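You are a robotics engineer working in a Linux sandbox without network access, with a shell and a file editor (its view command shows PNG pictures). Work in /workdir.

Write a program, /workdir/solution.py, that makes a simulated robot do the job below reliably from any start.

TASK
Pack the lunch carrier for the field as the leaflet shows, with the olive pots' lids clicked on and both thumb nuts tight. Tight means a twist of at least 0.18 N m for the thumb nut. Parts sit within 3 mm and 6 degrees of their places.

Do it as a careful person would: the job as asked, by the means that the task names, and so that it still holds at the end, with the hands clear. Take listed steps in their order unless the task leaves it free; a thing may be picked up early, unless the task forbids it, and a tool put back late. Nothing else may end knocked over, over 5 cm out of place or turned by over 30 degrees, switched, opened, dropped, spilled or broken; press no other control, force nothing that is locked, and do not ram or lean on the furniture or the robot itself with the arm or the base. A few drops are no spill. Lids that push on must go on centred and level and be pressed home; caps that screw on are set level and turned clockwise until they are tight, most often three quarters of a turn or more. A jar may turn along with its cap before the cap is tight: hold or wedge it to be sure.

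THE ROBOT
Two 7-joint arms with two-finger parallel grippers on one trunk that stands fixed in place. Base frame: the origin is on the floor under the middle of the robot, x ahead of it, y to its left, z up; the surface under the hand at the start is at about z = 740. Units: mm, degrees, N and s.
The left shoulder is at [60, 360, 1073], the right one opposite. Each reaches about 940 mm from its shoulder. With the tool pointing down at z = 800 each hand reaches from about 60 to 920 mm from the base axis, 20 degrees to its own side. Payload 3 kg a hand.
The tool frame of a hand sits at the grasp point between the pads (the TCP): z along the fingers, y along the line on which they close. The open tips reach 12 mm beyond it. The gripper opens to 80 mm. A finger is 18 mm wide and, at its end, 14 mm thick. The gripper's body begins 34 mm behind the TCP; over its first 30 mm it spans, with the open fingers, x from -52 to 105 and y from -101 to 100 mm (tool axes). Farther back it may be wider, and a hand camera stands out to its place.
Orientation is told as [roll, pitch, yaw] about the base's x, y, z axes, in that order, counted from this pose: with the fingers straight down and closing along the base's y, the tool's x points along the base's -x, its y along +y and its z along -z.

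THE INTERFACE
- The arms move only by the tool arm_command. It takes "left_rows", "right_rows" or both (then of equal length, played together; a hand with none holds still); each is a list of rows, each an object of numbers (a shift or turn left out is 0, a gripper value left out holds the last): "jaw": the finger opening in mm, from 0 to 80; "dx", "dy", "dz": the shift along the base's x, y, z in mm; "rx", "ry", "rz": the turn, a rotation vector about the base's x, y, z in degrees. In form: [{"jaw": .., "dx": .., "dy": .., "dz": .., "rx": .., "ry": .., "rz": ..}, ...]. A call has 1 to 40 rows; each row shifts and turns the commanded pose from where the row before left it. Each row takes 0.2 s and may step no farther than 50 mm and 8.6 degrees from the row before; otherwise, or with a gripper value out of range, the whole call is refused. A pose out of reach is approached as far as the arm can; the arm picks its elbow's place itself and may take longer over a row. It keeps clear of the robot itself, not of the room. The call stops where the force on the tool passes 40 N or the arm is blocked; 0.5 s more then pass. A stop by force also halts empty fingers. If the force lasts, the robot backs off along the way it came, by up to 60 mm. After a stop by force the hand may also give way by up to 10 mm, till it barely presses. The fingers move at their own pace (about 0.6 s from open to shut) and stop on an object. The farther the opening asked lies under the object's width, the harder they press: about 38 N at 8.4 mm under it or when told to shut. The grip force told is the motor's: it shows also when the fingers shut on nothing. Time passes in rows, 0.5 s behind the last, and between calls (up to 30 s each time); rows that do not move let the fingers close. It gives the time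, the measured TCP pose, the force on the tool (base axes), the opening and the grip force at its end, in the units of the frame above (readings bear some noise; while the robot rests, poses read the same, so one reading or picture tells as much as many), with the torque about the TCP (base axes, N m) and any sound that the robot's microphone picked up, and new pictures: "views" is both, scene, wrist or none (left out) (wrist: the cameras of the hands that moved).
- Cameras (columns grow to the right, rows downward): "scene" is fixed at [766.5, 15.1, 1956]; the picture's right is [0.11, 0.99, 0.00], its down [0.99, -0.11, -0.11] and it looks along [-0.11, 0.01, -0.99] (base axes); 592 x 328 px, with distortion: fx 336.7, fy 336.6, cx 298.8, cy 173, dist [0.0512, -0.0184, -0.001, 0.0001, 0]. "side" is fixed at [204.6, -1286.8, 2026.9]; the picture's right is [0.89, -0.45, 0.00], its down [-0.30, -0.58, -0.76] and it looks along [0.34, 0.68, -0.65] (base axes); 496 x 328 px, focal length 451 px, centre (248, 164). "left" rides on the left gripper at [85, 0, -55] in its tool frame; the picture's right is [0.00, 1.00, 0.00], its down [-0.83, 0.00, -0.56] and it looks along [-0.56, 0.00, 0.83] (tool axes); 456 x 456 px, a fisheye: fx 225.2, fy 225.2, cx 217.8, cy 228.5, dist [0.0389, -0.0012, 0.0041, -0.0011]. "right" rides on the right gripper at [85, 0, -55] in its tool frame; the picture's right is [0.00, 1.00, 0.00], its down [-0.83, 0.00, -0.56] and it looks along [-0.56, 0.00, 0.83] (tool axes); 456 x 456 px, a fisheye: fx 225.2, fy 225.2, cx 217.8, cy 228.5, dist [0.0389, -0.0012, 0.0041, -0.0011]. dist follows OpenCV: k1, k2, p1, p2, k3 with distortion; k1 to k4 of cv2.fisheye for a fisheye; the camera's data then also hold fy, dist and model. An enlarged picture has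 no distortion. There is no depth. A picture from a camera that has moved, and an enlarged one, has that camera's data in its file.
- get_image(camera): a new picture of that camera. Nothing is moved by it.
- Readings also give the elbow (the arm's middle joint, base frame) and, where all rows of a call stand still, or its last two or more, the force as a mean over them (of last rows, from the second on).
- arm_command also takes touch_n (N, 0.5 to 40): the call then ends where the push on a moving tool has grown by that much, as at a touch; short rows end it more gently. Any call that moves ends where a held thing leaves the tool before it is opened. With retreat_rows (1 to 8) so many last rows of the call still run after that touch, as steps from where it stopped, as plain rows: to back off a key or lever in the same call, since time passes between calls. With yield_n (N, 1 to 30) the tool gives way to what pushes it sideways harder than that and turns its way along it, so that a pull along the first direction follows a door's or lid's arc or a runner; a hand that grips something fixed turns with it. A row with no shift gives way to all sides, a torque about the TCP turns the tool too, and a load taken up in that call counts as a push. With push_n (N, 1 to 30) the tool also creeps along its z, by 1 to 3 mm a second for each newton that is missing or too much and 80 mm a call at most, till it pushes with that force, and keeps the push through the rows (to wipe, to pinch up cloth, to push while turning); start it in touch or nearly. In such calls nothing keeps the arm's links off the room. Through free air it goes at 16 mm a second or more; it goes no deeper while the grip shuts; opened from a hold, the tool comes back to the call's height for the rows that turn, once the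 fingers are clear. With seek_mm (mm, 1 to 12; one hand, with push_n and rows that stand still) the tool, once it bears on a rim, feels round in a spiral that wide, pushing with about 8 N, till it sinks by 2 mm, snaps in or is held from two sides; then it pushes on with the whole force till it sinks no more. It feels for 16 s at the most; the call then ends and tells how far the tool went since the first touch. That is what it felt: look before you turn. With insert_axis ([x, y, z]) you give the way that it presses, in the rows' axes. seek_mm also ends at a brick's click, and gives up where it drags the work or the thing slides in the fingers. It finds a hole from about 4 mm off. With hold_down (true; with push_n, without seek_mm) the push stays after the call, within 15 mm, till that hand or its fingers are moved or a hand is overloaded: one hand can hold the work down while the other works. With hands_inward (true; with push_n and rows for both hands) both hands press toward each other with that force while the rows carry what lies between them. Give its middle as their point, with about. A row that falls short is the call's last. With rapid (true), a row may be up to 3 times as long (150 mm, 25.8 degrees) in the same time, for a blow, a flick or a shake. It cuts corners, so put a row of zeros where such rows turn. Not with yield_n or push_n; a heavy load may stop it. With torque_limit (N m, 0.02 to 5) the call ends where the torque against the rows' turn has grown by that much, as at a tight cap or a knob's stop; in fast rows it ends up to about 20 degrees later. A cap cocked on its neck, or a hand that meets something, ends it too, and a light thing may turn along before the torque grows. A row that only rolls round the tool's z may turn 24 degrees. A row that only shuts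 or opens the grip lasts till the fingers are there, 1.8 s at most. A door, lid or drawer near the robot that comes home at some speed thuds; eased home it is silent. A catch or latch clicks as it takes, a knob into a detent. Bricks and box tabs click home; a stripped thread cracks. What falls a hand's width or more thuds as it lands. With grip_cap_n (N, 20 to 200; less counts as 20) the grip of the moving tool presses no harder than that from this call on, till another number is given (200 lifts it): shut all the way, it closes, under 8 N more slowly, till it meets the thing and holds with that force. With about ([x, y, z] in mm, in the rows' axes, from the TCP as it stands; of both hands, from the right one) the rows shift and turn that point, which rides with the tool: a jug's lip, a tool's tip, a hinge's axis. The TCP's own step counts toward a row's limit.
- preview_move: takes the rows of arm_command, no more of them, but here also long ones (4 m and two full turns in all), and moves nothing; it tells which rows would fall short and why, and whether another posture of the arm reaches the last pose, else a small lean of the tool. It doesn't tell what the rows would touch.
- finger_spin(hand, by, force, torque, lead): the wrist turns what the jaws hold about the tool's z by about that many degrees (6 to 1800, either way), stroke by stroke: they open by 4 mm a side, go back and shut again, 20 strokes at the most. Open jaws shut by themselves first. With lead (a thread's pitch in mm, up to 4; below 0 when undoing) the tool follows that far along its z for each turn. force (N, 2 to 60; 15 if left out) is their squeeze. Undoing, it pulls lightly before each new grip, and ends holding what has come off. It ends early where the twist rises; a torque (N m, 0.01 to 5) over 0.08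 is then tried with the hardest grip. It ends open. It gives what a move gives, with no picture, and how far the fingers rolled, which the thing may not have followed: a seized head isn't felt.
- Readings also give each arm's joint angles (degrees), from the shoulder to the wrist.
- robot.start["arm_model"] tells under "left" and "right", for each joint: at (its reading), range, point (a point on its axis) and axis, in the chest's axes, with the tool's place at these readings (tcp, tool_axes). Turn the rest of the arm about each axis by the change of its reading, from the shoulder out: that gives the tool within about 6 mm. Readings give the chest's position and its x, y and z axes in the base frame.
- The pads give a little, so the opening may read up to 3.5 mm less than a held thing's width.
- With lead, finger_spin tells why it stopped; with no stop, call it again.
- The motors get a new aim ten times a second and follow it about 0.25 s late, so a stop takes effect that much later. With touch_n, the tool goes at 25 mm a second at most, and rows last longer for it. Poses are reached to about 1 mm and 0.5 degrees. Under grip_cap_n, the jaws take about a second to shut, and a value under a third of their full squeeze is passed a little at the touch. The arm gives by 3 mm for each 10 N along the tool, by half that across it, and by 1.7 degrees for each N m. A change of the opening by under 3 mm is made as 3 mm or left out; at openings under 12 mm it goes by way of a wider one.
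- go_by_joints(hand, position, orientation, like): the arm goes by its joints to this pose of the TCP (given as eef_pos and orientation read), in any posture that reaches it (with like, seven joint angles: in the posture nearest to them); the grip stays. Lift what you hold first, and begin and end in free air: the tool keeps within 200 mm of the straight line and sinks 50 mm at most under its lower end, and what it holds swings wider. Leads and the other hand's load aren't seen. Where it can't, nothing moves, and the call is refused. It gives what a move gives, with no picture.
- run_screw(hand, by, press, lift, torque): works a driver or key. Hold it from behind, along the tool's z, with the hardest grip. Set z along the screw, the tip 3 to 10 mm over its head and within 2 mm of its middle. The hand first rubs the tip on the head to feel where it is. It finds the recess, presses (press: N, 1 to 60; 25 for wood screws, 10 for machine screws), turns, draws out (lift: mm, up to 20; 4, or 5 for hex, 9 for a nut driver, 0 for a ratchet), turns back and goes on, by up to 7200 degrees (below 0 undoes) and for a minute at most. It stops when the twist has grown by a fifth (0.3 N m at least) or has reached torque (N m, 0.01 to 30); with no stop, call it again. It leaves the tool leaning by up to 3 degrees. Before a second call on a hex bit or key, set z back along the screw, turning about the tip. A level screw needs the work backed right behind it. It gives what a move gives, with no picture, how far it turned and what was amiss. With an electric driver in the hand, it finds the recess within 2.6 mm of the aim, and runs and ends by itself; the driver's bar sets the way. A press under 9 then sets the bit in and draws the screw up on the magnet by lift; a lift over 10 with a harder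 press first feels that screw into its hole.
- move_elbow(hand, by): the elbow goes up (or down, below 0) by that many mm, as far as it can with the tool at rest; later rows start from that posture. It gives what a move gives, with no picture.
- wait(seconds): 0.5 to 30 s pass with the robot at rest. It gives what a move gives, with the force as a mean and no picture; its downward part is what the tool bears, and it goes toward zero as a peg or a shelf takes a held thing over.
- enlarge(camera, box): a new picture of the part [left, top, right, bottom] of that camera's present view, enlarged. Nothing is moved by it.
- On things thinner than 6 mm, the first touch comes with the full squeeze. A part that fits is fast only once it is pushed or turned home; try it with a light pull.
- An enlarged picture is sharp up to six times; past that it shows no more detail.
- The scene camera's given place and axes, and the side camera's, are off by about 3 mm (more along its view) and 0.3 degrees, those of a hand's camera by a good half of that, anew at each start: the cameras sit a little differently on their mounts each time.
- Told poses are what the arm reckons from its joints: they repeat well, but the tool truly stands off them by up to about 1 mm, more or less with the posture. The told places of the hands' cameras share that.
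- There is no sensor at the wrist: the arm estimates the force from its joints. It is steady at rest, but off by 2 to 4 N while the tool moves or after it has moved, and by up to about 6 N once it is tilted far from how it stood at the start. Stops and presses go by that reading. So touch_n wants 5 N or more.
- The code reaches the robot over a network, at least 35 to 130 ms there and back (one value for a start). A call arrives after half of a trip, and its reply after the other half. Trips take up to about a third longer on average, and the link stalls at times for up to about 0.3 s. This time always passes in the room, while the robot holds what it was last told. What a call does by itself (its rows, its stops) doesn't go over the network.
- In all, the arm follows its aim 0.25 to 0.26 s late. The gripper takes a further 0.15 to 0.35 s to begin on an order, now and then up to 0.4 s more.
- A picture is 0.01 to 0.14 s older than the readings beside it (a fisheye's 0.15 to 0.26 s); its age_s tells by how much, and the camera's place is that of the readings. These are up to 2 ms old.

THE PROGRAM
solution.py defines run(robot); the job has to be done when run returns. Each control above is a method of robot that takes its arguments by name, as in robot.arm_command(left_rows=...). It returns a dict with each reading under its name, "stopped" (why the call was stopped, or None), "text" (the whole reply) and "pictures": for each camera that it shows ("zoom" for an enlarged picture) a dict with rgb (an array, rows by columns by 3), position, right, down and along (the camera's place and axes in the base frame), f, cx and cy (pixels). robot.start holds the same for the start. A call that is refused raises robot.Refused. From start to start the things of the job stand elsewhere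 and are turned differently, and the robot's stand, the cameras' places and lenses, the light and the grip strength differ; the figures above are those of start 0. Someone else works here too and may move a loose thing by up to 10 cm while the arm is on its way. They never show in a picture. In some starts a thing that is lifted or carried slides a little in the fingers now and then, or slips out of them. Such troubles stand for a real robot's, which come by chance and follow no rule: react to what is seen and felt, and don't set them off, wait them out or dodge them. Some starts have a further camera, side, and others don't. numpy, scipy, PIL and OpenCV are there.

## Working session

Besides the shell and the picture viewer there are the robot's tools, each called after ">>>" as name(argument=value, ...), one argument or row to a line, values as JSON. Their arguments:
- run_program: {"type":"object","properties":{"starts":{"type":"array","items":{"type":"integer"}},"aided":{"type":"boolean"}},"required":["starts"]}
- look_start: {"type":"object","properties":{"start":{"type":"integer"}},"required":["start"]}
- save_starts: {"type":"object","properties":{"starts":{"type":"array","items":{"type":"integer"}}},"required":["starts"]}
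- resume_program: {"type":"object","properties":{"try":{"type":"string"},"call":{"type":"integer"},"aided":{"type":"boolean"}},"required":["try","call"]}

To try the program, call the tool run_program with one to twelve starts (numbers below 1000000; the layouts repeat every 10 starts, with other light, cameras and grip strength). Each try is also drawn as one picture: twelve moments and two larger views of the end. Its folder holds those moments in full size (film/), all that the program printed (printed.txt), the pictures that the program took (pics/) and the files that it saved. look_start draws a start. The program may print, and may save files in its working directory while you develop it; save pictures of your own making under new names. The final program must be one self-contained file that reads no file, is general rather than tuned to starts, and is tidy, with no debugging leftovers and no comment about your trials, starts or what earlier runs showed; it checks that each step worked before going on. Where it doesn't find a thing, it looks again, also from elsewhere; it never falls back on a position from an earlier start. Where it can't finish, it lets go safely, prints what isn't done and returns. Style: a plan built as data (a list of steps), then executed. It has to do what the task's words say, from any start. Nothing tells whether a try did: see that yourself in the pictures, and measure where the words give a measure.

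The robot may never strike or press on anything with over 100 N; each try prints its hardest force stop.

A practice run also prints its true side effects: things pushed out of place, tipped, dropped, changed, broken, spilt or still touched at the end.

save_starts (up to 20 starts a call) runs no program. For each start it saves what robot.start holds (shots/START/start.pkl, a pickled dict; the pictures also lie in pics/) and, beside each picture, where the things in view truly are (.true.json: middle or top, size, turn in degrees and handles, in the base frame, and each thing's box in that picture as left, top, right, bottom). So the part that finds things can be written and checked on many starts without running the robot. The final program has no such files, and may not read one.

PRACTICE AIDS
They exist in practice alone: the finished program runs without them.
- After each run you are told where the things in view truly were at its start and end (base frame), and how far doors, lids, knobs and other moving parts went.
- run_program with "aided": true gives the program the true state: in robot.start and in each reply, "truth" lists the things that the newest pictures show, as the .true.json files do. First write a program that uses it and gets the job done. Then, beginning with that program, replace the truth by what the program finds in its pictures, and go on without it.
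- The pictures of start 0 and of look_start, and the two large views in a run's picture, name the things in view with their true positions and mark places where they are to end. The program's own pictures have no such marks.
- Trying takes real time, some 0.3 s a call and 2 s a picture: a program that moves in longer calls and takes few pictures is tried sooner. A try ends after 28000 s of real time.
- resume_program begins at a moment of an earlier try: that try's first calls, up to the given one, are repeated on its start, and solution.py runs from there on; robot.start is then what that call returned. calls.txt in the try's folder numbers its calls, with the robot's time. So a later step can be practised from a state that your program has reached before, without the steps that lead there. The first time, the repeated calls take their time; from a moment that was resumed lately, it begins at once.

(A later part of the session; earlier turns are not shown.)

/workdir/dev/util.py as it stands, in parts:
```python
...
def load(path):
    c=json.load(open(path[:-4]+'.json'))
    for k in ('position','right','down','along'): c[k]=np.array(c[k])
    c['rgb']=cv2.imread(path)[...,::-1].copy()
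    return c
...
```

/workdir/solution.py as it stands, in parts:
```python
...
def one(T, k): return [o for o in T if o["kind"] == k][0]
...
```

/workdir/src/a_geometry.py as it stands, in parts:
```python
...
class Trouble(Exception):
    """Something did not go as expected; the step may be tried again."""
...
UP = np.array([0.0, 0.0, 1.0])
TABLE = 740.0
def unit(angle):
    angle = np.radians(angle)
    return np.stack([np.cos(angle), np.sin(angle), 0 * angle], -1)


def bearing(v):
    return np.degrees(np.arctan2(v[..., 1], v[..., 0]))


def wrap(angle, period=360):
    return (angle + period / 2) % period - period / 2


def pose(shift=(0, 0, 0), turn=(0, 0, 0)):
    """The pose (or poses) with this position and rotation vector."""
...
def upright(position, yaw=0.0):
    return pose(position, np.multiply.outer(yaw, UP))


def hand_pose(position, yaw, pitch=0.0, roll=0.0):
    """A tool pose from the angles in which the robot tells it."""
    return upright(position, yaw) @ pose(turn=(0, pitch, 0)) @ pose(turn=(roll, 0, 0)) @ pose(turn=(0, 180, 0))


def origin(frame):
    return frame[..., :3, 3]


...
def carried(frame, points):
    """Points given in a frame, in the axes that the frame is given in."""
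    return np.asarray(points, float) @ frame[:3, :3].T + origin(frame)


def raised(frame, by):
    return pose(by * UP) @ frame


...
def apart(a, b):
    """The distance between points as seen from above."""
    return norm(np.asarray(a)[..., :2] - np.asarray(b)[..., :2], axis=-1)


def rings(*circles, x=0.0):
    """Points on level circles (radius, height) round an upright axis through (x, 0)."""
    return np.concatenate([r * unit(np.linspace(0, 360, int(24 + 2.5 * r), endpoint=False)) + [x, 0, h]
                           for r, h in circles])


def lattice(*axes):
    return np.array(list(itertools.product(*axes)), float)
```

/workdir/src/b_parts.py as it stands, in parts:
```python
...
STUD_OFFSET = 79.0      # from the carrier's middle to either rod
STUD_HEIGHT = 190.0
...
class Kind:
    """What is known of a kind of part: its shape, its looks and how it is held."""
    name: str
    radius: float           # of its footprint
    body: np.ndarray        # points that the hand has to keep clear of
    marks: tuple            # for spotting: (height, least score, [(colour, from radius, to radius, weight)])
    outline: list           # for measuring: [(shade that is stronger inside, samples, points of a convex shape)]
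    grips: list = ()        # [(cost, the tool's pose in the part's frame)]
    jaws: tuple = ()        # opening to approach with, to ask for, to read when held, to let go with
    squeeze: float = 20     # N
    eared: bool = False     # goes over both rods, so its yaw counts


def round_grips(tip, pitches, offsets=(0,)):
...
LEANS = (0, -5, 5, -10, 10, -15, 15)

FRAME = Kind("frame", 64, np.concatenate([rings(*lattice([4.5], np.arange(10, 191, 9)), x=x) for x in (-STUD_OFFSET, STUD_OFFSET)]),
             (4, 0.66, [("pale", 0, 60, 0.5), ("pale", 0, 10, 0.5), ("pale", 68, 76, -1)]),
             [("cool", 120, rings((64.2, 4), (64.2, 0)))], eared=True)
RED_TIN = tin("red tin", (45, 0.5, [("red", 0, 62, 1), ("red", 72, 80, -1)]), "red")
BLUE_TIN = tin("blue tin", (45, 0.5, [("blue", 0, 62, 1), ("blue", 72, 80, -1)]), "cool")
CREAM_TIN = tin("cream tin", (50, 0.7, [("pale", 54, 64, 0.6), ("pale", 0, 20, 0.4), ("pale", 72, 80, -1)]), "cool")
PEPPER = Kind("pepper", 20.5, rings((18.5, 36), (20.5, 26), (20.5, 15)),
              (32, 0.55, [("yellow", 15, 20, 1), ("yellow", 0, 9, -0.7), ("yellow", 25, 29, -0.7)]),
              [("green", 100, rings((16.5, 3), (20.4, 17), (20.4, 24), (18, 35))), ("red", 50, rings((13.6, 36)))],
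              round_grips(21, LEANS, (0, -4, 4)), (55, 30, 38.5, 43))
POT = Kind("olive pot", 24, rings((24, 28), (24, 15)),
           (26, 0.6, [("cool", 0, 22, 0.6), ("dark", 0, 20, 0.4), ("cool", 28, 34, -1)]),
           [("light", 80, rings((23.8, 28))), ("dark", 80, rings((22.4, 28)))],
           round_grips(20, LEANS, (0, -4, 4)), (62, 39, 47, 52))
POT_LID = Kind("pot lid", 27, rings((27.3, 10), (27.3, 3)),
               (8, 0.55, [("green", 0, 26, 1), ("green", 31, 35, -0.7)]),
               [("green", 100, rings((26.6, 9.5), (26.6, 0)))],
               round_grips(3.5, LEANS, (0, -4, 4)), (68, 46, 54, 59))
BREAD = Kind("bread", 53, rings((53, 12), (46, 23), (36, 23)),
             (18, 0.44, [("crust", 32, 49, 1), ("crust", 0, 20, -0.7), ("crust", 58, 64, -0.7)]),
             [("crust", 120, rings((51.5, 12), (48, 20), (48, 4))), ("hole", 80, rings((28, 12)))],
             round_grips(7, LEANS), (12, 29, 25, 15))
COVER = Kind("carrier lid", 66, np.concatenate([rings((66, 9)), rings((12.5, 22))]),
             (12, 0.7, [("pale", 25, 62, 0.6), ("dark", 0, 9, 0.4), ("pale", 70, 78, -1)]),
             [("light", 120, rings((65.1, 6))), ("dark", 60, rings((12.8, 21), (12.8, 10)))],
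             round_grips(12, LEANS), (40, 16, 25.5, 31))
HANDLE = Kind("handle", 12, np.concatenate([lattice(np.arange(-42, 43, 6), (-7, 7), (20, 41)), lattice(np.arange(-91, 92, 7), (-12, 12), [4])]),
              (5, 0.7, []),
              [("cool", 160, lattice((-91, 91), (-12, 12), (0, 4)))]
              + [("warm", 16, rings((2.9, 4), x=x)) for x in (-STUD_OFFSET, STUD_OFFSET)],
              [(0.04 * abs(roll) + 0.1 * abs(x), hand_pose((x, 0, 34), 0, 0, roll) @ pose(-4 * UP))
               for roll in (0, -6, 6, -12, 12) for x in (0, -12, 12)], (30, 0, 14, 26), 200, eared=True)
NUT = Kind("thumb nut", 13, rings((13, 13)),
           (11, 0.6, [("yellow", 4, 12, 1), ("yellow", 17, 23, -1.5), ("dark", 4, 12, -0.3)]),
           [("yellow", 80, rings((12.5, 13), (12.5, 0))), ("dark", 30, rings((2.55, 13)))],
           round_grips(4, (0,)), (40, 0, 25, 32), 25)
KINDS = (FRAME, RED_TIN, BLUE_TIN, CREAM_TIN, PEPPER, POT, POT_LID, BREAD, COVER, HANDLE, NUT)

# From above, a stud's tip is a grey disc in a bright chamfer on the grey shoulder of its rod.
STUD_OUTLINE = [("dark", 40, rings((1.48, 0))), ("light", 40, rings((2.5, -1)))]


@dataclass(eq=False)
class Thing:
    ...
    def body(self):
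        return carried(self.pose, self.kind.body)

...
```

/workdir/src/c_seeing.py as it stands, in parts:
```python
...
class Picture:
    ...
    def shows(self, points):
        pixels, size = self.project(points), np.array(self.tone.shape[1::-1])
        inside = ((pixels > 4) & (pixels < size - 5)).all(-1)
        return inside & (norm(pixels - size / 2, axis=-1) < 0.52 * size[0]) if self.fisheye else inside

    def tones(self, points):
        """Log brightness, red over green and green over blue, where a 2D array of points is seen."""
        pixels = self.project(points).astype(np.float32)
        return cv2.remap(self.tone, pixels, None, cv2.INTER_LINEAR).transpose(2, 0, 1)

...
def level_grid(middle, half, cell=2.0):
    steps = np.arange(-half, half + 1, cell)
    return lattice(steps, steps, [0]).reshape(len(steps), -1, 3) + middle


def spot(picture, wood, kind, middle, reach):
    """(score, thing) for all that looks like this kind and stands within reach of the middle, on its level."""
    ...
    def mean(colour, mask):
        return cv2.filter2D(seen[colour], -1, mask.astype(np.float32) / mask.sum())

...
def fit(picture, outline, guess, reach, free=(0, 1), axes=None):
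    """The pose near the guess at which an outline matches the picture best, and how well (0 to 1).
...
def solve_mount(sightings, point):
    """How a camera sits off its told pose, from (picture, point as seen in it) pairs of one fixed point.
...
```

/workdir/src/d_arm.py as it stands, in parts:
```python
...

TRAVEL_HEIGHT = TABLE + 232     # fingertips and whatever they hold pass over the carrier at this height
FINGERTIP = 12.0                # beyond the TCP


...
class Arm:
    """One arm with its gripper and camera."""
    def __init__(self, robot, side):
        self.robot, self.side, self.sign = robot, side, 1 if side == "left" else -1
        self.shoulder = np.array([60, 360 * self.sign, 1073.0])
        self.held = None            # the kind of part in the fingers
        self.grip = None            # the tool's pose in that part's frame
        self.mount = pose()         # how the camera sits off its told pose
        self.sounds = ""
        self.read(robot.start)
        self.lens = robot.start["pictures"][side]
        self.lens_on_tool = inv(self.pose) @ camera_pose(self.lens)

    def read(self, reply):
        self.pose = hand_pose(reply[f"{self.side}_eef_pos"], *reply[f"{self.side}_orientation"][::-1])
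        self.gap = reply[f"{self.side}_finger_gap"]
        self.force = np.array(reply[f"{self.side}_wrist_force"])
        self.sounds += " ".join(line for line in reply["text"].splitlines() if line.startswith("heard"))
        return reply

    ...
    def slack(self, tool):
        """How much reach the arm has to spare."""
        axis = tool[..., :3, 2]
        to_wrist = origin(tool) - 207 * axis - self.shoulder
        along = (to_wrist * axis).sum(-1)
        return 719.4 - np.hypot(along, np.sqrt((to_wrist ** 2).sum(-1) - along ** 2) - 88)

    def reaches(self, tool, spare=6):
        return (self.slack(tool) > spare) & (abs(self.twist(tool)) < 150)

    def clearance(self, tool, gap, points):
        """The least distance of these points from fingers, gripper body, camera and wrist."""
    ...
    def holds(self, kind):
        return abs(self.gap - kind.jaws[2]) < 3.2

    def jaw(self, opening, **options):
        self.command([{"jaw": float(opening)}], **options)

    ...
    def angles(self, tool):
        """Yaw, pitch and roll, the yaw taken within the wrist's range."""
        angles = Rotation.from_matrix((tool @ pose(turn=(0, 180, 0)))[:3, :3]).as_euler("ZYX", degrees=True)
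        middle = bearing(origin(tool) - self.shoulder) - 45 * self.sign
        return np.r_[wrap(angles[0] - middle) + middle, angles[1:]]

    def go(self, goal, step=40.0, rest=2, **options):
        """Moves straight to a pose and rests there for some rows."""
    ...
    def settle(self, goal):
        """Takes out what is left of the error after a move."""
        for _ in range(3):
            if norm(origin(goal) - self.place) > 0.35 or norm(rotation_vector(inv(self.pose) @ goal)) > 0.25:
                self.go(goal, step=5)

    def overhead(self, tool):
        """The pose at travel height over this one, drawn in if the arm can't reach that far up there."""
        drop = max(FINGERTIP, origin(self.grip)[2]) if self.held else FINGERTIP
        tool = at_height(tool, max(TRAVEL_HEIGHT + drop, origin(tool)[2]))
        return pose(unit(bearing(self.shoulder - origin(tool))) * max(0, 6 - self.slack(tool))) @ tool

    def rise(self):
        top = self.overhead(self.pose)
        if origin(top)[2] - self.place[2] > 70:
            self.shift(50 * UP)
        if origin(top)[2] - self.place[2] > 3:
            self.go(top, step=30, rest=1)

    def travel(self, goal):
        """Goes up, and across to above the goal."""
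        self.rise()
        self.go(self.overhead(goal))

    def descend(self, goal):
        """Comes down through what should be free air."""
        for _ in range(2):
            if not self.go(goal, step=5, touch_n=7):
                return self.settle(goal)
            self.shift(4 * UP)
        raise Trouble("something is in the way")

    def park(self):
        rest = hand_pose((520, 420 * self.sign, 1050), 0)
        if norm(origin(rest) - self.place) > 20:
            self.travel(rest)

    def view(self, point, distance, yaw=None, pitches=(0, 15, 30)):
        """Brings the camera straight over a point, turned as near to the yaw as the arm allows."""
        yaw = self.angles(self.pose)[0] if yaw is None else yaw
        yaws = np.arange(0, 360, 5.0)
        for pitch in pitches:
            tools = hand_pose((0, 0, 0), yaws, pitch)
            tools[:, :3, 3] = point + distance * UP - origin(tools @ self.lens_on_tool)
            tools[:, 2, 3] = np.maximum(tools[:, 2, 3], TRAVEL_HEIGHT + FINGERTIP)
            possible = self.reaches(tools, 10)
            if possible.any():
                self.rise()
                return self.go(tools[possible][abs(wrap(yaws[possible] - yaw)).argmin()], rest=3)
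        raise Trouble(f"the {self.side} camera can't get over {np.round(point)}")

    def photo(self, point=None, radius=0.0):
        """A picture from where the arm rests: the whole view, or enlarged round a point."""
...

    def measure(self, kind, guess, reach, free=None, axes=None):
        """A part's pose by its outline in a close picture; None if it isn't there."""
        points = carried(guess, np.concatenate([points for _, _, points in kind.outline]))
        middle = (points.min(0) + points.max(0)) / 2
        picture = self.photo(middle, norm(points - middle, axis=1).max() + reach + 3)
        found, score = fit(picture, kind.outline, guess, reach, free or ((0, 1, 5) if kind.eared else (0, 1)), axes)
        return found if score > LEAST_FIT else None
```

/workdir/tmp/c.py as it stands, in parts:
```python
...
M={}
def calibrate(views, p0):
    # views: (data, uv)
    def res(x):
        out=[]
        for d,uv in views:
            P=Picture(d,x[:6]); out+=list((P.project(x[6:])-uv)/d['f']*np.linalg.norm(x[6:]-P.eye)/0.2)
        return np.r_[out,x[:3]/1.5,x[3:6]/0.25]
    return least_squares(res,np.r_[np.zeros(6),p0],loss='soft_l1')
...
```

```bash
cd /workdir && python3 - <<'E'
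s=open('src/b_parts.py').read()
s=s.replace('''    eared: bool = False     # goes over both rods, so its yaw counts
''','''    eared: bool = False     # goes over both rods, so its yaw counts
    least_fit: float = 0.22
''')
s=s.replace('''FRAME = Kind("frame", 64, np.concatenate([rings(*lattice([4.5], np.arange(10, 191, 9)), x=x) for x in (-STUD_OFFSET, STUD_OFFSET)]),
''','''FRAME = Kind("frame", 64, rings((64, 4)),
''')
s=s.replace('''# From above, a stud's tip is a grey disc in a bright chamfer on the grey shoulder of its rod.
STUD_OUTLINE = [("dark", 40, rings((1.48, 0))), ("light", 40, rings((2.5, -1)))]
''','''# From above, a stud's tip is a grey disc in a bright chamfer on the grey shoulder of its rod.
STUD = Kind("stud", 4.5, rings(*lattice([4.5], np.arange(10, 191, 9))), (),
            [("dark", 40, rings((1.48, STUD_HEIGHT))), ("light", 40, rings((2.5, STUD_HEIGHT - 1)))], least_fit=0.4)
''')
s=s.replace("(62, 39, 47, 52))","(62, 39, 47, 52), least_fit=0.45)")
s=s.replace('''    least_fit: float = 0.22
''','''    least_fit: float = 0.22

    @property
    def height(self):
        return self.body[:, 2].max()
''')
open('src/b_parts.py','w').write(s)
s=open('src/d_arm.py').read()
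s=s.replace('''TRAVEL_HEIGHT = TABLE + 232     # fingertips and whatever they hold pass over the carrier at this height
FINGERTIP = 12.0                # beyond the TCP
''','''FINGERTIP = 12.0    # beyond the TCP
''')
s=s.replace('''        self.sounds = ""
''','''        self.sounds = ""
        self.floor = TABLE + STUD_HEIGHT + 16   # fingertips and whatever they hold travel above this
''')
a=s.index('    def overhead('); b=s.index('    def rise(')
s=s[:a]+'''    def overhead(self, tool, grip=None):
        """The pose (or poses) at travel height over this one."""
        grip = self.grip if grip is None and self.held else grip
        top = tool.copy()
        top[..., 2, 3] = np.maximum(top[..., 2, 3], self.floor + (FINGERTIP if grip is None else max(FINGERTIP, grip[2, 3])))
        return top

    def drawn_in(self, tool):
        return pose(unit(bearing(self.shoulder - origin(tool))) * max(0, 3 - self.slack(tool))) @ tool

'''+s[b:]
s=s.replace("top = self.overhead(self.pose)\n","top = self.drawn_in(self.overhead(self.pose))\n").replace("self.go(self.overhead(goal))","self.go(self.drawn_in(self.overhead(goal)))")
s=s.replace('''            tools[:, 2, 3] = np.maximum(tools[:, 2, 3], TRAVEL_HEIGHT + FINGERTIP)
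''','''            tools = self.overhead(tools)
''')
s=s.replace('''    def park(self):''','''    def lower(self, height, beyond):
        """Feels its way down over this height and a little beyond, slowly at first and at last."""
        levels = np.minimum.accumulate([height, max(height - 24, 8), 8, -beyond])
        for drop, step in zip(-np.diff(levels), (1.5, 5, 1)):
            if drop > 0.2 and self.shift(-drop * UP, step, touch_n=5):
                return

    def park(self):''')
a=s.index('    def measure(')
s=s[:a]+'''    def measure(self, kind, guess, reach, free=None, axes=None, edges=None):
        """A part's pose by its outline (or the first few edges of it) in a close picture; None if it isn't there."""
        outline = kind.outline[:edges]
        points = carried(guess, np.concatenate([points for _, _, points in outline]))
        middle = (points.min(0) + points.max(0)) / 2
        picture = self.photo(middle, norm(points - middle, axis=1).max() + reach + 3)
        found, score = fit(picture, outline, guess, reach, free or ((0, 1, 5) if kind.eared else (0, 1)), axes)
        return found if score > kind.least_fit else None

'''
open('src/d_arm.py','w').write(s)
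E
cat > src/e_packer.py <<'E'

# ---------------------------------------------------------------------------------------- the plan

@dataclass(frozen=True)
class Step:
    action: str             # a method of Packer
    hand: str
    name: str = ""          # of the part that it deals with
    kind: Kind = None
    on: str = "frame"       # the packed part that takes it
    at: tuple = (0, 0, 0)   # its seat on that part (x to the right, y ahead); for a slide, where the carrier goes
    within: float = 2.0     # how closely it has to sit; for a slide, how far from its first place it may end


# The carrier is slid to where the hand that fills the next tin reaches all of it, and back at the end.
PLAN = [
    Step("survey", "left"),
    Step("calibrate", "right", "right stud"),
    Step("calibrate", "left", "left stud"),
    Step("put", "left", "red tin", RED_TIN, at=(0, 0, 5), within=2.8),
    Step("slide", "left", "red tin", at=(770, 15), within=70),
    Step("put", "left", "far right pepper", PEPPER, "red tin", (26, 26, 7)),
    Step("put", "left", "far left pepper", PEPPER, "red tin", (-26, 26, 7)),
    Step("put", "left", "near right pepper", PEPPER, "red tin", (26, -26, 7)),
    Step("put", "left", "near left pepper", PEPPER, "red tin", (-26, -26, 7)),
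    Step("put", "right", "blue tin", BLUE_TIN, at=(0, 0, 55), within=2.8),
    Step("slide", "right", "blue tin", at=(770, -3), within=70),
    Step("put", "right", "left pot", POT, "blue tin", (-31.5, 0, 7)),
    Step("put", "right", "right pot", POT, "blue tin", (31.5, 0, 7)),
    Step("put", "right", "left pot's lid", POT_LID, "left pot", (0, 0, 22), within=1.5),
    Step("press", "right", "left pot's lid"),
    Step("put", "right", "right pot's lid", POT_LID, "right pot", (0, 0, 22), within=1.5),
    Step("press", "right", "right pot's lid"),
    Step("put", "left", "cream tin", CREAM_TIN, at=(0, 0, 105), within=2.8),
    Step("slide", "left", "cream tin", at=(782, 8), within=40),
    Step("put", "right", "bread", BREAD, "cream tin", (0, 0, 7)),
    Step("put", "right", "carrier lid", COVER, "cream tin", (0, 0, 50)),
    Step("put", "left", "handle", HANDLE, at=(0, 0, 178), within=2.8),
    Step("put", "right", "right nut", NUT, "right stud", (0, 0, 186.5)),
    Step("tighten", "right", "right nut"),
    Step("put", "left", "left nut", NUT, "left stud", (0, 0, 186.5)),
    Step("tighten", "left", "left nut"),
]

TRIES = 6
STUDS = ("left stud", "right stud")
SEARCH = [0 * UP] * 2 + [radius * unit(137.5 * i) for i, radius in enumerate(np.linspace(0.9, 2.4, 12))]
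FINGERTIP_GRIPS = [(0.04 * abs(pitch), hand_pose(POT_LID.height * UP, 0, pitch) @ pose((9 * np.sign(pitch), 0, -FINGERTIP)))
                   for pitch in LEANS]


# ---------------------------------------------------------------------------------------- the work

class Packer:
    """Keeps track of where things are and carries out the steps."""

    def __init__(self, robot):
        self.robot = robot
        self.arms = {side: Arm(robot, side) for side in ("left", "right")}
        self.loose = []         # things seen on the table
        self.first_seen = []    # the same, before anything was moved
        self.packed = {}        # the carrier's parts by name
        self.home = None        # where the carrier stood at first
        self.tried = None       # the step and the seat of the latest try to put a part

    def do(self, step):
        for _ in range(TRIES):
            try:
                return getattr(self, step.action)(self.use(self.arms[step.hand]), step)
            except Trouble as trouble:
                print(f"{step.action} {step.name}: {trouble}")
                self.let_go()
        raise Trouble(f"gave up on: {step.action} {step.name}")

    def use(self, arm):
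        self.other(arm).park()
        return arm

    def other(self, arm):
        return self.arms["right" if arm.side == "left" else "left"]

    def let_go(self):
        """Puts whatever is held down on the table and takes the hands up."""
        for arm in self.arms.values():
            try:
                if arm.held and arm.holds(arm.held):
                    self.set_down(arm, arm.place)
            except Trouble as trouble:
                print(f"setting down: {trouble}")
            if arm.kind_at_hand:
                self.release(arm)
            arm.rise()

    # Finding things

    def scan(self, arm, kinds, level=TABLE):
        """The things of these kinds that the hand's camera shows on a level, and the picture."""
        picture = arm.photo()
        middle = np.r_[picture.eye[:2] + 70 * unit(bearing(arm.place - picture.eye))[:2], level]
        wood = np.median(picture.tones(level_grid((max(middle[0], 680), middle[1], TABLE), 130, 4)), axis=(1, 2))
        found = [f for kind in kinds for f in spot(picture, wood, kind, middle, 0.7 * (picture.eye[2] - level))]
        things = []
        for _, thing in sorted(found, key=lambda f: -f[0]):
            if picture.shows(thing.body()).mean() > 0.9 and all(t.room(thing.place) > 0.5 * thing.kind.radius for t in things):
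                things.append(thing)
        return things, picture

    def behind_carrier(self, eye, thing):
        if not self.packed:
            return False
        top = max(t.place[2] + t.kind.height for t in self.packed.values() if t.kind is not STUD)
        sight = np.linspace(thing.place, thing.place + (eye - thing.place) * (top - TABLE) / (eye[2] - TABLE), 12)
        return self.packed["frame"].room(sight).min() < 5

    def refresh(self, arm):
        """Brings the list of loose things up to date with what the hand's camera shows."""
        wanted = {step.kind for step in PLAN if step.kind and step.name not in self.packed}
        things, picture = self.scan(arm, [k for k in KINDS if k in wanted or not self.packed])
        things = [t for t in things if not self.behind_carrier(picture.eye, t)]
        self.loose = things + [old for old in self.loose
                               if (apart(old.place, picture.eye) > 90 or self.behind_carrier(picture.eye, old))
                               and all(t.room(old.place) > 0.5 * old.kind.radius for t in things)]

    def look_round(self, arm, x=740):
        for hand in (self.other(arm), arm):
            self.use(hand)
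            for y in (370, 120):
                hand.rise()
                hand.go(hand_pose((x, y * hand.sign, 1080), 0), rest=3)
                self.refresh(hand)

    def find(self, arm, kind):
        """Measures the loose thing of a kind that is handiest; gives the arm that is to take it and the thing."""
        far = [740, 800, 660]
        for _ in range(8):
            known = [t for t in self.loose if t.kind is kind]
            if not known and not far:
                break
            if not known:
                self.look_round(arm, far.pop(0))
                continue
            thing = min(known, key=lambda t: apart(t.place, self.packed["frame"].place))
            reach = [apart(thing.place, a.shoulder) - kind.radius for a in (arm, self.other(arm))]
            taker = self.use(arm if reach[0] < max(770, reach[1]) else self.other(arm))
            thing = self.find_again(taker, thing)
            if thing:
                return taker, thing
        raise Trouble(f"no {kind.name} is to be found")

    def find_again(self, arm, thing):
        """A loose thing as measured from straight above; None if it is no longer there."""
        arm.view(thing.place, 290)
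        self.refresh(arm)
        for seen in [t for t in self.loose if t.kind is thing.kind and apart(t.place, thing.place) < 25]:
            found = arm.measure(seen.kind, seen.pose, 12)
            if found is not None:
                seen.pose = found
                return seen
            self.loose.remove(seen)
        return None

    def move_carrier(self, motion):
        for thing in self.packed.values():
            thing.pose = motion @ thing.pose

    def measure_packed(self, arm, name):
        """Where a packed part stands now, from straight above; None if it isn't about where it was."""
        thing = self.packed[name]
        arm.view(thing.place + thing.kind.height * UP, 90 + 2 * thing.kind.radius)
        return arm.measure(thing.kind, thing.pose, 12, (0, 1), edges=1 if thing.kind.eared else None)

    def locate(self, arm, name):
        """The pose of a packed part, with all else of the carrier brought along; the frame's goes by its studs."""
        names = STUDS if name == "frame" else (name,)
        for _ in range(2):
            found = [self.measure_packed(arm, n) for n in names]
            if all(f is not None for f in found):
                old, new = np.array([self.packed[n].place for n in names]), origin(np.array(found))
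                if abs(apart(*new[[0, -1]]) - apart(*old[[0, -1]])) < 2:
                    yaw = bearing(new[-1] - new[0]) - bearing(old[-1] - old[0])
                    self.move_carrier(upright(new.mean(0), yaw) @ pose(-old.mean(0)))
                    return self.packed[name].pose
            self.look_for_carrier(arm)
        raise Trouble(f"the {name} isn't where it should be")

    def look_for_carrier(self, arm):
        """Spots the carrier anew by its uppermost wide part."""
        top = [t for t in self.packed.values() if t.kind.radius > 60][-1]
        arm.view(top.place, 330)
        for seen in self.scan(arm, [top.kind], top.place[2])[0][:1]:
            yaw = wrap(bearing(seen.pose[:3, 0]) - bearing(top.pose[:3, 0]), 180) if top.kind.eared else 0
            self.move_carrier(upright(seen.place, yaw) @ pose(-top.place))

    # Choosing how to hold things

    def obstacles(self, skip):
        """Points of all other things, and of a fence behind the farthest parts, where the leaflet stands."""
        fence = lattice([0], np.arange(-600, 601, 8), TABLE + np.array([20, 60, 100]))
        fence[:, 0] = np.max([np.where(abs(fence[:, 1] - t.place[1]) < 200, t.place[0] + t.kind.radius + 15, 880)
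                              for t in self.first_seen + self.loose], axis=0)
        return np.concatenate([fence] + [t.body() for t in [*self.loose, *self.packed.values()] if t is not skip])

    def choose_grip(self, arm, kind, grips, stations, skip=None):
        """The grip with the most room at all stations (pose, jaw opening), and the part's pose to go with it at each."""
        points = self.obstacles(skip)
        turns = upright((0, 0, 0), np.array([0, 180]) if kind.eared else np.arange(0, 360, 5))
        best, choice = -2.0, None
        for cost, grip in sorted(grips, key=lambda g: g[0]):
            merit, poses, twist = 6 - cost, [], 0
            for station, gap in stations:
                if merit <= best:
                    break
                tools = station @ turns @ grip
                near = points[(apart(points, origin(station)) < 130 + kind.radius) & (points[:, 2] > origin(tools)[0, 2] - 20)]
                possible = arm.reaches(tools) & arm.reaches(arm.overhead(tools, grip), 3 if origin(station)[2] > TABLE + 2 else -15)
                room = np.array([min(arm.clearance(t, gap, near), 9) if ok else -99 for t, ok in zip(tools, possible)])
                i = np.argmax(room - 0.002 * abs(arm.twist(tools) - twist))
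                merit, twist = min(merit, room[i] - cost), arm.twist(tools[i])
                poses.append(station @ turns[i])
            if merit > best:
                best, choice = merit, (grip, *poses)
        if choice is None:
            raise Trouble(f"there is no room to handle the {kind.name}")
        return choice

    def free_places(self, kind, near, arms, skip=None):
        """Places on the table for a part, clear of the others and in reach of these arms; the best first."""
        radius = STUD_OFFSET + 13 if kind.eared else kind.radius
        low = np.min([t.place - t.kind.radius for t in self.first_seen], axis=0) + radius
        high = np.max([t.place + t.kind.radius for t in self.first_seen], axis=0) - radius
        places = lattice(np.arange(low[0], high[0], 15), np.arange(low[1], high[1], 15), [TABLE])
        frame = self.packed["frame"]
        room = np.min([t.room(places) for t in self.loose if t is not skip] + [frame.room(places) - 50], axis=0) - radius
        fine = (room > 5) & np.all([apart(places, arm.shoulder) < 770 for arm in arms], axis=0)
        return places[fine][np.argsort(0.1 * apart(places, near) - np.minimum(room, 35))[np.argsort(np.argsort(fine))[:0]].tolist() or
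                            np.argsort((0.1 * apart(places, near) - np.minimum(room, 35))[fine])]

    # Handling things

    def take(self, arm, thing, grip, opening):
        """Grips a thing where it stands, after a last look that it is still there."""
        kind, tool = thing.kind, thing.pose @ grip
        arm.travel(tool)
        arm.kind_at_hand, arm.sounds = kind, ""
        arm.jaw(opening)
        arm.descend(raised(tool, 30))
        if thing in self.loose:
            seen = arm.measure(kind, thing.pose, 8)
            if seen is None or apart(origin(seen), thing.place) > 4:
                raise Trouble(f"the {kind.name} has been moved")
        arm.descend(tool)
        arm.jaw(kind.jaws[1], grip_cap_n=kind.squeeze)
        if not arm.holds(kind):
            raise Trouble(f"the fingers read {arm.gap} mm on the {kind.name}")
        arm.held, arm.grip = kind, grip

    def held_pose(self, arm, guess):
        """The held part's pose in the tool's frame, as the camera sees it."""
        seen = arm.measure(arm.held, arm.pose @ guess, 9, (0, 2, 4), arm.pose)
        if seen is None:
            raise Trouble(f"the {arm.held.name} doesn't sit in the fingers as it did")
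        return inv(arm.pose) @ seen

    def lift(self, arm, thing, grip, opening):
        self.take(arm, thing, grip, opening)
        self.loose = [t for t in self.loose if t is not thing]
        arm.seen_held = self.held_pose(arm, inv(grip))
        arm.rise()

    def allow_for_sliding(self, arm):
        """Compares how the part sits in the fingers with how it sat when it was gripped."""
        seen = self.held_pose(arm, arm.seen_held)
        if norm(carried(seen, arm.held.body) - carried(arm.seen_held, arm.held.body), axis=1).max() > 2.5:
            arm.grip, arm.seen_held = arm.grip @ arm.seen_held @ inv(seen), seen

    def insert(self, arm, seat):
        """Lowers the held part into its seat, feeling round where it catches on the way."""
        kind = arm.held
        ear_height = 0 if kind is HANDLE else 43
        height = TABLE + STUD_HEIGHT + 5 - ear_height - origin(seat)[2] if kind.eared else 25
        arm.travel(seat @ arm.grip)
        arm.descend(raised(seat @ arm.grip, height))
        for shift in SEARCH:
            self.allow_for_sliding(arm)
            goal = pose(shift) @ seat @ arm.grip
            arm.settle(raised(goal, height))
            arm.lower(height, 4)
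            height = arm.place[2] - origin(goal)[2]
            if height < -2.8:
                raise Trouble(f"the {kind.name} meets nothing in its seat")
            if height < 1.8:
                return
            arm.shift(8 * UP)
            height = arm.place[2] - origin(goal)[2]
        raise Trouble(f"the {kind.name} doesn't go into its seat")

    def release(self, arm):
        kind, arm.held, arm.kind_at_hand = arm.kind_at_hand, None, None
        if abs(arm.gap - kind.jaws[2]) < abs(kind.jaws[3] - kind.jaws[2]) + 8:
            arm.shift(2 * UP)
            arm.jaw(kind.jaws[3])
        arm.rise()

    def set_down(self, arm, near, arms=None):
        """Sets the held part down on a free place of the table."""
        kind = arm.held
        for place, yaw in itertools.product(self.free_places(kind, near, arms or [arm])[:60:4], (90, 45, 135, 0)):
            try:
                _, goal = self.choose_grip(arm, kind, [(0, arm.grip)], [(upright(place, yaw), max(kind.jaws[2:]))])
                break
            except Trouble:
                continue
        else:
            raise Trouble(f"there is no free place for the {kind.name}")
        arm.travel(goal @ arm.grip)
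        arm.descend(raised(goal @ arm.grip, 20))
        arm.lower(20, 12)
        self.release(arm)
        self.loose.append(Thing(kind, goal))

    def move_aside(self, arm, thing, near, arms):
        grip, thing.pose = self.choose_grip(arm, thing.kind, thing.kind.grips, [(thing.pose, thing.kind.jaws[0])], thing)
        self.lift(arm, thing, grip, thing.kind.jaws[0])
        self.set_down(arm, near, arms)

    # The steps

    def survey(self, arm, step):
        """Finds the parts on the table, and the frame among them."""
        for x in (740, 800, 660):
            self.look_round(arm, x)
            frames = [t for t in self.loose if t.kind is FRAME]
            if frames:
                break
        else:
            raise Trouble("the frame is not to be found")
        frame = self.find_again(self.use(self.arms["right"]), frames[0])
        if frame is None:
            raise Trouble("the frame has been moved")
        self.first_seen = [Thing(t.kind, t.pose) for t in self.loose]
        self.loose.remove(frame)
        self.home = frame.place.copy()
        carrier = upright(frame.place, wrap(bearing(frame.pose[:3, 0]) + 90, 180) - 90)
        self.packed = {"frame": Thing(FRAME, carrier),
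                       "left stud": Thing(STUD, carrier @ pose((-STUD_OFFSET, 0, 0))),
                       "right stud": Thing(STUD, carrier @ pose((STUD_OFFSET, 0, 0)))}

    def calibrate(self, arm, step):
        """Finds how the hand's camera sits on its mount, by looking at a stud from several sides."""
        stud = self.locate(arm, step.name)
        tip = carried(stud, STUD_HEIGHT * UP)
        sightings = []
        for side, distance, pitch in ((95, 90, 0), (95, 130, 30), (95, 200, 0), (180, 230, 0), (180, 90, 0),
                                      (180, 130, 30), (265, 130, 30), (265, 200, 0), (265, 90, 0)):
            arm.view(tip, distance, bearing(tip - arm.shoulder) + side * arm.sign, (pitch, 15, 30))
            picture = arm.photo(tip, 15)
            seen, score = fit(picture, STUD.outline, stud, 10)
            if score > STUD.least_fit:
                sightings.append((picture, carried(seen, STUD_HEIGHT * UP)))
        if len(sightings) < 6:
            raise Trouble("the stud is not to be made out")
        mount, miss = solve_mount(sightings, tip)
        if miss > 1.2:
            raise Trouble("the views of the stud don't agree")
        arm.mount = mount

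    def put(self, arm, step):
        """Brings a part to its seat, and sets it right until a look shows that it sits there."""
        kind, seat = step.kind, self.tried[1] if self.tried and self.tried[0] is step else None
        for _ in range(4):
            thing = None if seat is None else self.look_at_seat(arm, kind, seat)
            if thing and apart(thing.place, origin(seat)) < step.within:
                self.packed[step.name] = thing
                for hand in self.arms.values():
                    hand.floor = max(hand.floor, thing.place[2] + kind.height + 16)
                return
            opening = kind.jaws[3] if thing else kind.jaws[0]
            if thing is None:
                seat = self.locate(arm, step.on) @ pose(step.at)
                taker, thing = self.find(arm, kind)
                while taker is not arm:
                    self.move_aside(taker, thing, arm.shoulder + [600, 0, 0], self.arms.values())
                    taker, thing = self.find(arm, kind)
            grip, turned, thing.pose = self.choose_grip(arm, kind, kind.grips, [(seat, max(kind.jaws[2:]) - 2), (thing.pose, opening)], thing)
            self.tried = step, seat
            self.lift(arm, thing, grip, opening)
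            self.insert(arm, turned)
            self.release(arm)
        raise Trouble(f"the {kind.name} doesn't stay in its place")

    def look_at_seat(self, arm, kind, seat):
        """The part as it stands in or beside its seat; None if it isn't there."""
        arm.view(origin(seat) + kind.height * UP, 90 + 2 * (STUD_OFFSET if kind.eared else kind.radius))
        found = arm.measure(kind, seat, 10, (0, 1), edges=1 if kind.eared else None)
        return None if found is None else Thing(kind, found)

    def slide(self, arm, step):
        """Slides the carrier over the table by the wall of its top tin."""
        tin = self.packed[step.name]
        goal = np.r_[step.at, TABLE] - self.home
        way = self.home + goal * min(1, step.within / norm(goal)) - self.packed["frame"].place
        if norm(way) < 4:
            return
        for thing in list(self.loose):
            path = np.concatenate([thing.body() - share * way for share in (0.5, 1)])
            if self.packed["frame"].room(path).min() < 4:
                taker = self.use(min(self.arms.values(), key=lambda a: apart(a.shoulder, thing.place)))
                thing = self.find_again(taker, thing)
                if thing:
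                    self.move_aside(taker, thing, thing.place, [taker])
        self.use(arm)
        grip, tin.pose = self.choose_grip(arm, tin.kind, tin.kind.grips, [(tin.pose, 14)], tin)
        tin.pose, facing = self.packed["frame"].pose @ pose((0, 0, tin.place[2] - TABLE)), tin.pose
        self.take(arm, Thing(tin.kind, facing), grip, tin.kind.jaws[0])
        arm.shift(way, step=4)
        self.move_carrier(pose(way))
        self.release(arm)
        self.locate(arm, "frame")

    def press(self, arm, step):
        """Presses a pot's lid with the shut fingertips, harder and harder, until it snaps on."""
        lid = self.packed[step.name]
        if "snap" not in arm.sounds:
            grip, turned = self.choose_grip(arm, POT_LID, FINGERTIP_GRIPS, [(lid.pose, 0)], lid)
            arm.travel(turned @ grip)
            arm.jaw(0, grip_cap_n=20)
            arm.descend(raised(turned @ grip, 8))
            free = arm.force[2]
            arm.lower(8, 4)
            for _ in range(12):
                if "snap" in arm.sounds or arm.force[2] - free > 30:
                    break
                arm.shift(-2.5 * UP, step=1)
            arm.shift(35 * UP)
            arm.rise()
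        if "snap" not in arm.sounds:
            raise Trouble("the lid hasn't snapped on")

    def tighten(self, arm, step):
        """Spins a nut down its stud with a light twist, then pulls it tight in short turns."""
        nut = self.packed[step.name]
        grip, nut.pose = self.choose_grip(arm, NUT, NUT.grips, [(nut.pose, NUT.jaws[0])], nut)
        self.take(arm, nut, grip, NUT.jaws[0])
        arm.held = None
        for by, torque in [(900, 0.07)] * 4 + [(20, 0.26)] * 4:
            reply = arm.read(self.robot.finger_spin(hand=arm.side, by=by, force=15, torque=torque, lead=0.8))
            print(by, torque, reply["stopped"], reply.get("fingers rolled"), arm.place)
            if reply["stopped"] and torque > 0.1:
                break
        self.release(arm)


def run(robot):
    packer = Packer(robot)
    left = list(PLAN)
    try:
        while left:
            packer.do(left[0])
            left.pop(0)
    except (Trouble, robot.Refused) as trouble:
        print(trouble)
        packer.let_go()
        print("Not done:", "; ".join(f"{step.action} {step.name}" for step in left))
    for arm in packer.arms.values():
        arm.park()
E
python3 - <<'E'
s=open('/workdir/src/e_packer.py').read()
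a=s.index("        return places[fine][np.argsort(0.1"); b=s.index("    # Handling things")
s=s[:a]+"        return places[fine][np.argsort((0.1 * apart(places, near) - np.minimum(room, 35))[fine])]\n\n"+s[b:]
s=s.replace('''        for by, torque in [(900, 0.07)] * 4 + [(20, 0.26)] * 4:
            reply = arm.read(self.robot.finger_spin(hand=arm.side, by=by, force=15, torque=torque, lead=0.8))
            print(by, torque, reply["stopped"], reply.get("fingers rolled"), arm.place)
            if reply["stopped"] and torque > 0.1:
                break
''','''        for by, torque in ((900, 0.07), (20, 0.26)):
            for _ in range(4):
                reply = arm.read(self.robot.finger_spin(hand=arm.side, by=by, force=15, torque=torque, lead=0.8))
                print(by, torque, reply["stopped"], reply.get("fingers rolled"), arm.place)
                if reply["stopped"]:
                    break
''')
open('/workdir/src/e_packer.py','w').write(s)
s=open('/workdir/src/d_arm.py').read()
s=s.replace('''        self.held = None            # the kind of part in the fingers
        self.grip = None            # the tool's pose in that part's frame
''','''        self.kind_at_hand = None    # the kind of part that the fingers are down at
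        self.held = None            # the same, once they hold it
        self.grip = None            # the tool's pose in that part's frame
        self.seen_held = None       # that part's pose in the tool's frame, as the camera last saw it
''')
open('/workdir/src/d_arm.py','w').write(s)
E
cat > dev/build.sh <<'E'
#!/bin/sh
cd /workdir
cat src/a_geometry.py src/b_parts.py src/c_seeing.py src/d_arm.py src/e_packer.py > dev/prog.py
cat dev/prog.py "$@" > solution.py
python3 -m py_compile solution.py && wc -l solution.py
E
chmod +x dev/build.sh; dev/build.sh
cat > tmp/p.py <<'E'
import sys,time; sys.path.insert(0,'/workdir/dev')
from prog import *; import pickle
np.set_printoptions(precision=1, suppress=True, linewidth=200)
class R: start=pickle.load(open('/workdir/shots/0/start.pkl','rb'))
def trial(x,y,names,yaw=-90):
    P=Packer(R); C=upright((x,y,740),yaw)
    P.packed={"frame":Thing(FRAME,C),"left stud":Thing(STUD,C@pose((-79,0,0))),"right stud":Thing(STUD,C@pose((79,0,0)))}; P.first_seen=[Thing(BLUE_TIN,upright((815,-180,740)))]
    out=[]
    for s in PLAN:
        if s.action=='put':
            seat=P.packed[s.on].pose@pose(s.at); arm=P.arms[s.hand]
            if s.kind in names:
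                gap=max(s.kind.jaws[2:])-2
                try:
                    g,t=P.choose_grip(arm,s.kind,s.kind.grips,[(seat,gap)])
                    out.append('%4.1f/%3d'%(arm.clearance(t@g,gap,P.obstacles(None)),max(arm.angles(t@g)[1:],key=abs).round()))
                except Trouble: out.append('   none ')
            P.packed[s.name]=Thing(s.kind,seat)
            for h in P.arms.values(): h.floor=max(h.floor,origin(seat)[2]+s.kind.height+16)
    return ' '.join(out)
t0=time.time()
for x,y in ((760,5),(770,-5),(770,5),(770,15),(780,5),(780,15),(790,10)):
    print(x,y,trial(x,y,(PEPPER,POT,POT_LID,BREAD,COVER,HANDLE,NUT)),flush=True)
print(time.time()-t0)
E
python3 tmp/p.py
```

```text
1043 solution.py
760 5  6.9/-15  4.9/-15  3.8/ 15  1.5/ 10  1.7/-10  1.1/-15  1.7/-10  0.7/-15  6.0/  0 32.6/  0 27.0/  0  8.5/  0  8.5/  0
770 -5  6.9/-15  3.7/ 15  1.5/-10 -0.9/  5  1.7/-10  1.7/-10  1.7/-10  1.7/-10  6.0/  0 32.6/  0 25.5/  6  8.5/  0  8.5/  0
770 5  6.9/-15  4.9/-15  1.9/ 15  0.2/ 10  1.7/-10  0.1/-10  1.7/-10  0.7/-15  4.1/  5 31.8/ -5 27.0/  0  8.5/  0  8.5/  0
770 15  6.9/-15  4.9/ 15  1.9/-15  1.5/ 10  1.7/-10    none   1.7/-10  0.3/-10  4.1/ -5 30.4/ -5 27.0/  0  8.5/  0  8.5/  0
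780 5  3.8/ 15 -0.4/ 15 -0.9/ -5 -0.9/  5  1.7/-10    none   1.7/-10    none   4.1/ -5 31.8/ -5 25.5/  6  8.5/  0  8.5/  0
780 15  3.8/ 15  3.7/ 15  0.4/ 15 -0.9/  5  1.7/-15    none   1.7/-15    none   4.1/ -5 31.8/ -5 25.5/  6  8.5/  0  8.5/  0
790 10    none     none     none  -1.5/  5  1.7/-15    none   1.7/-15    none   1.8/-10 25.9/-10 25.5/  6  8.5/  0  8.5/  0
9.842087745666504
```

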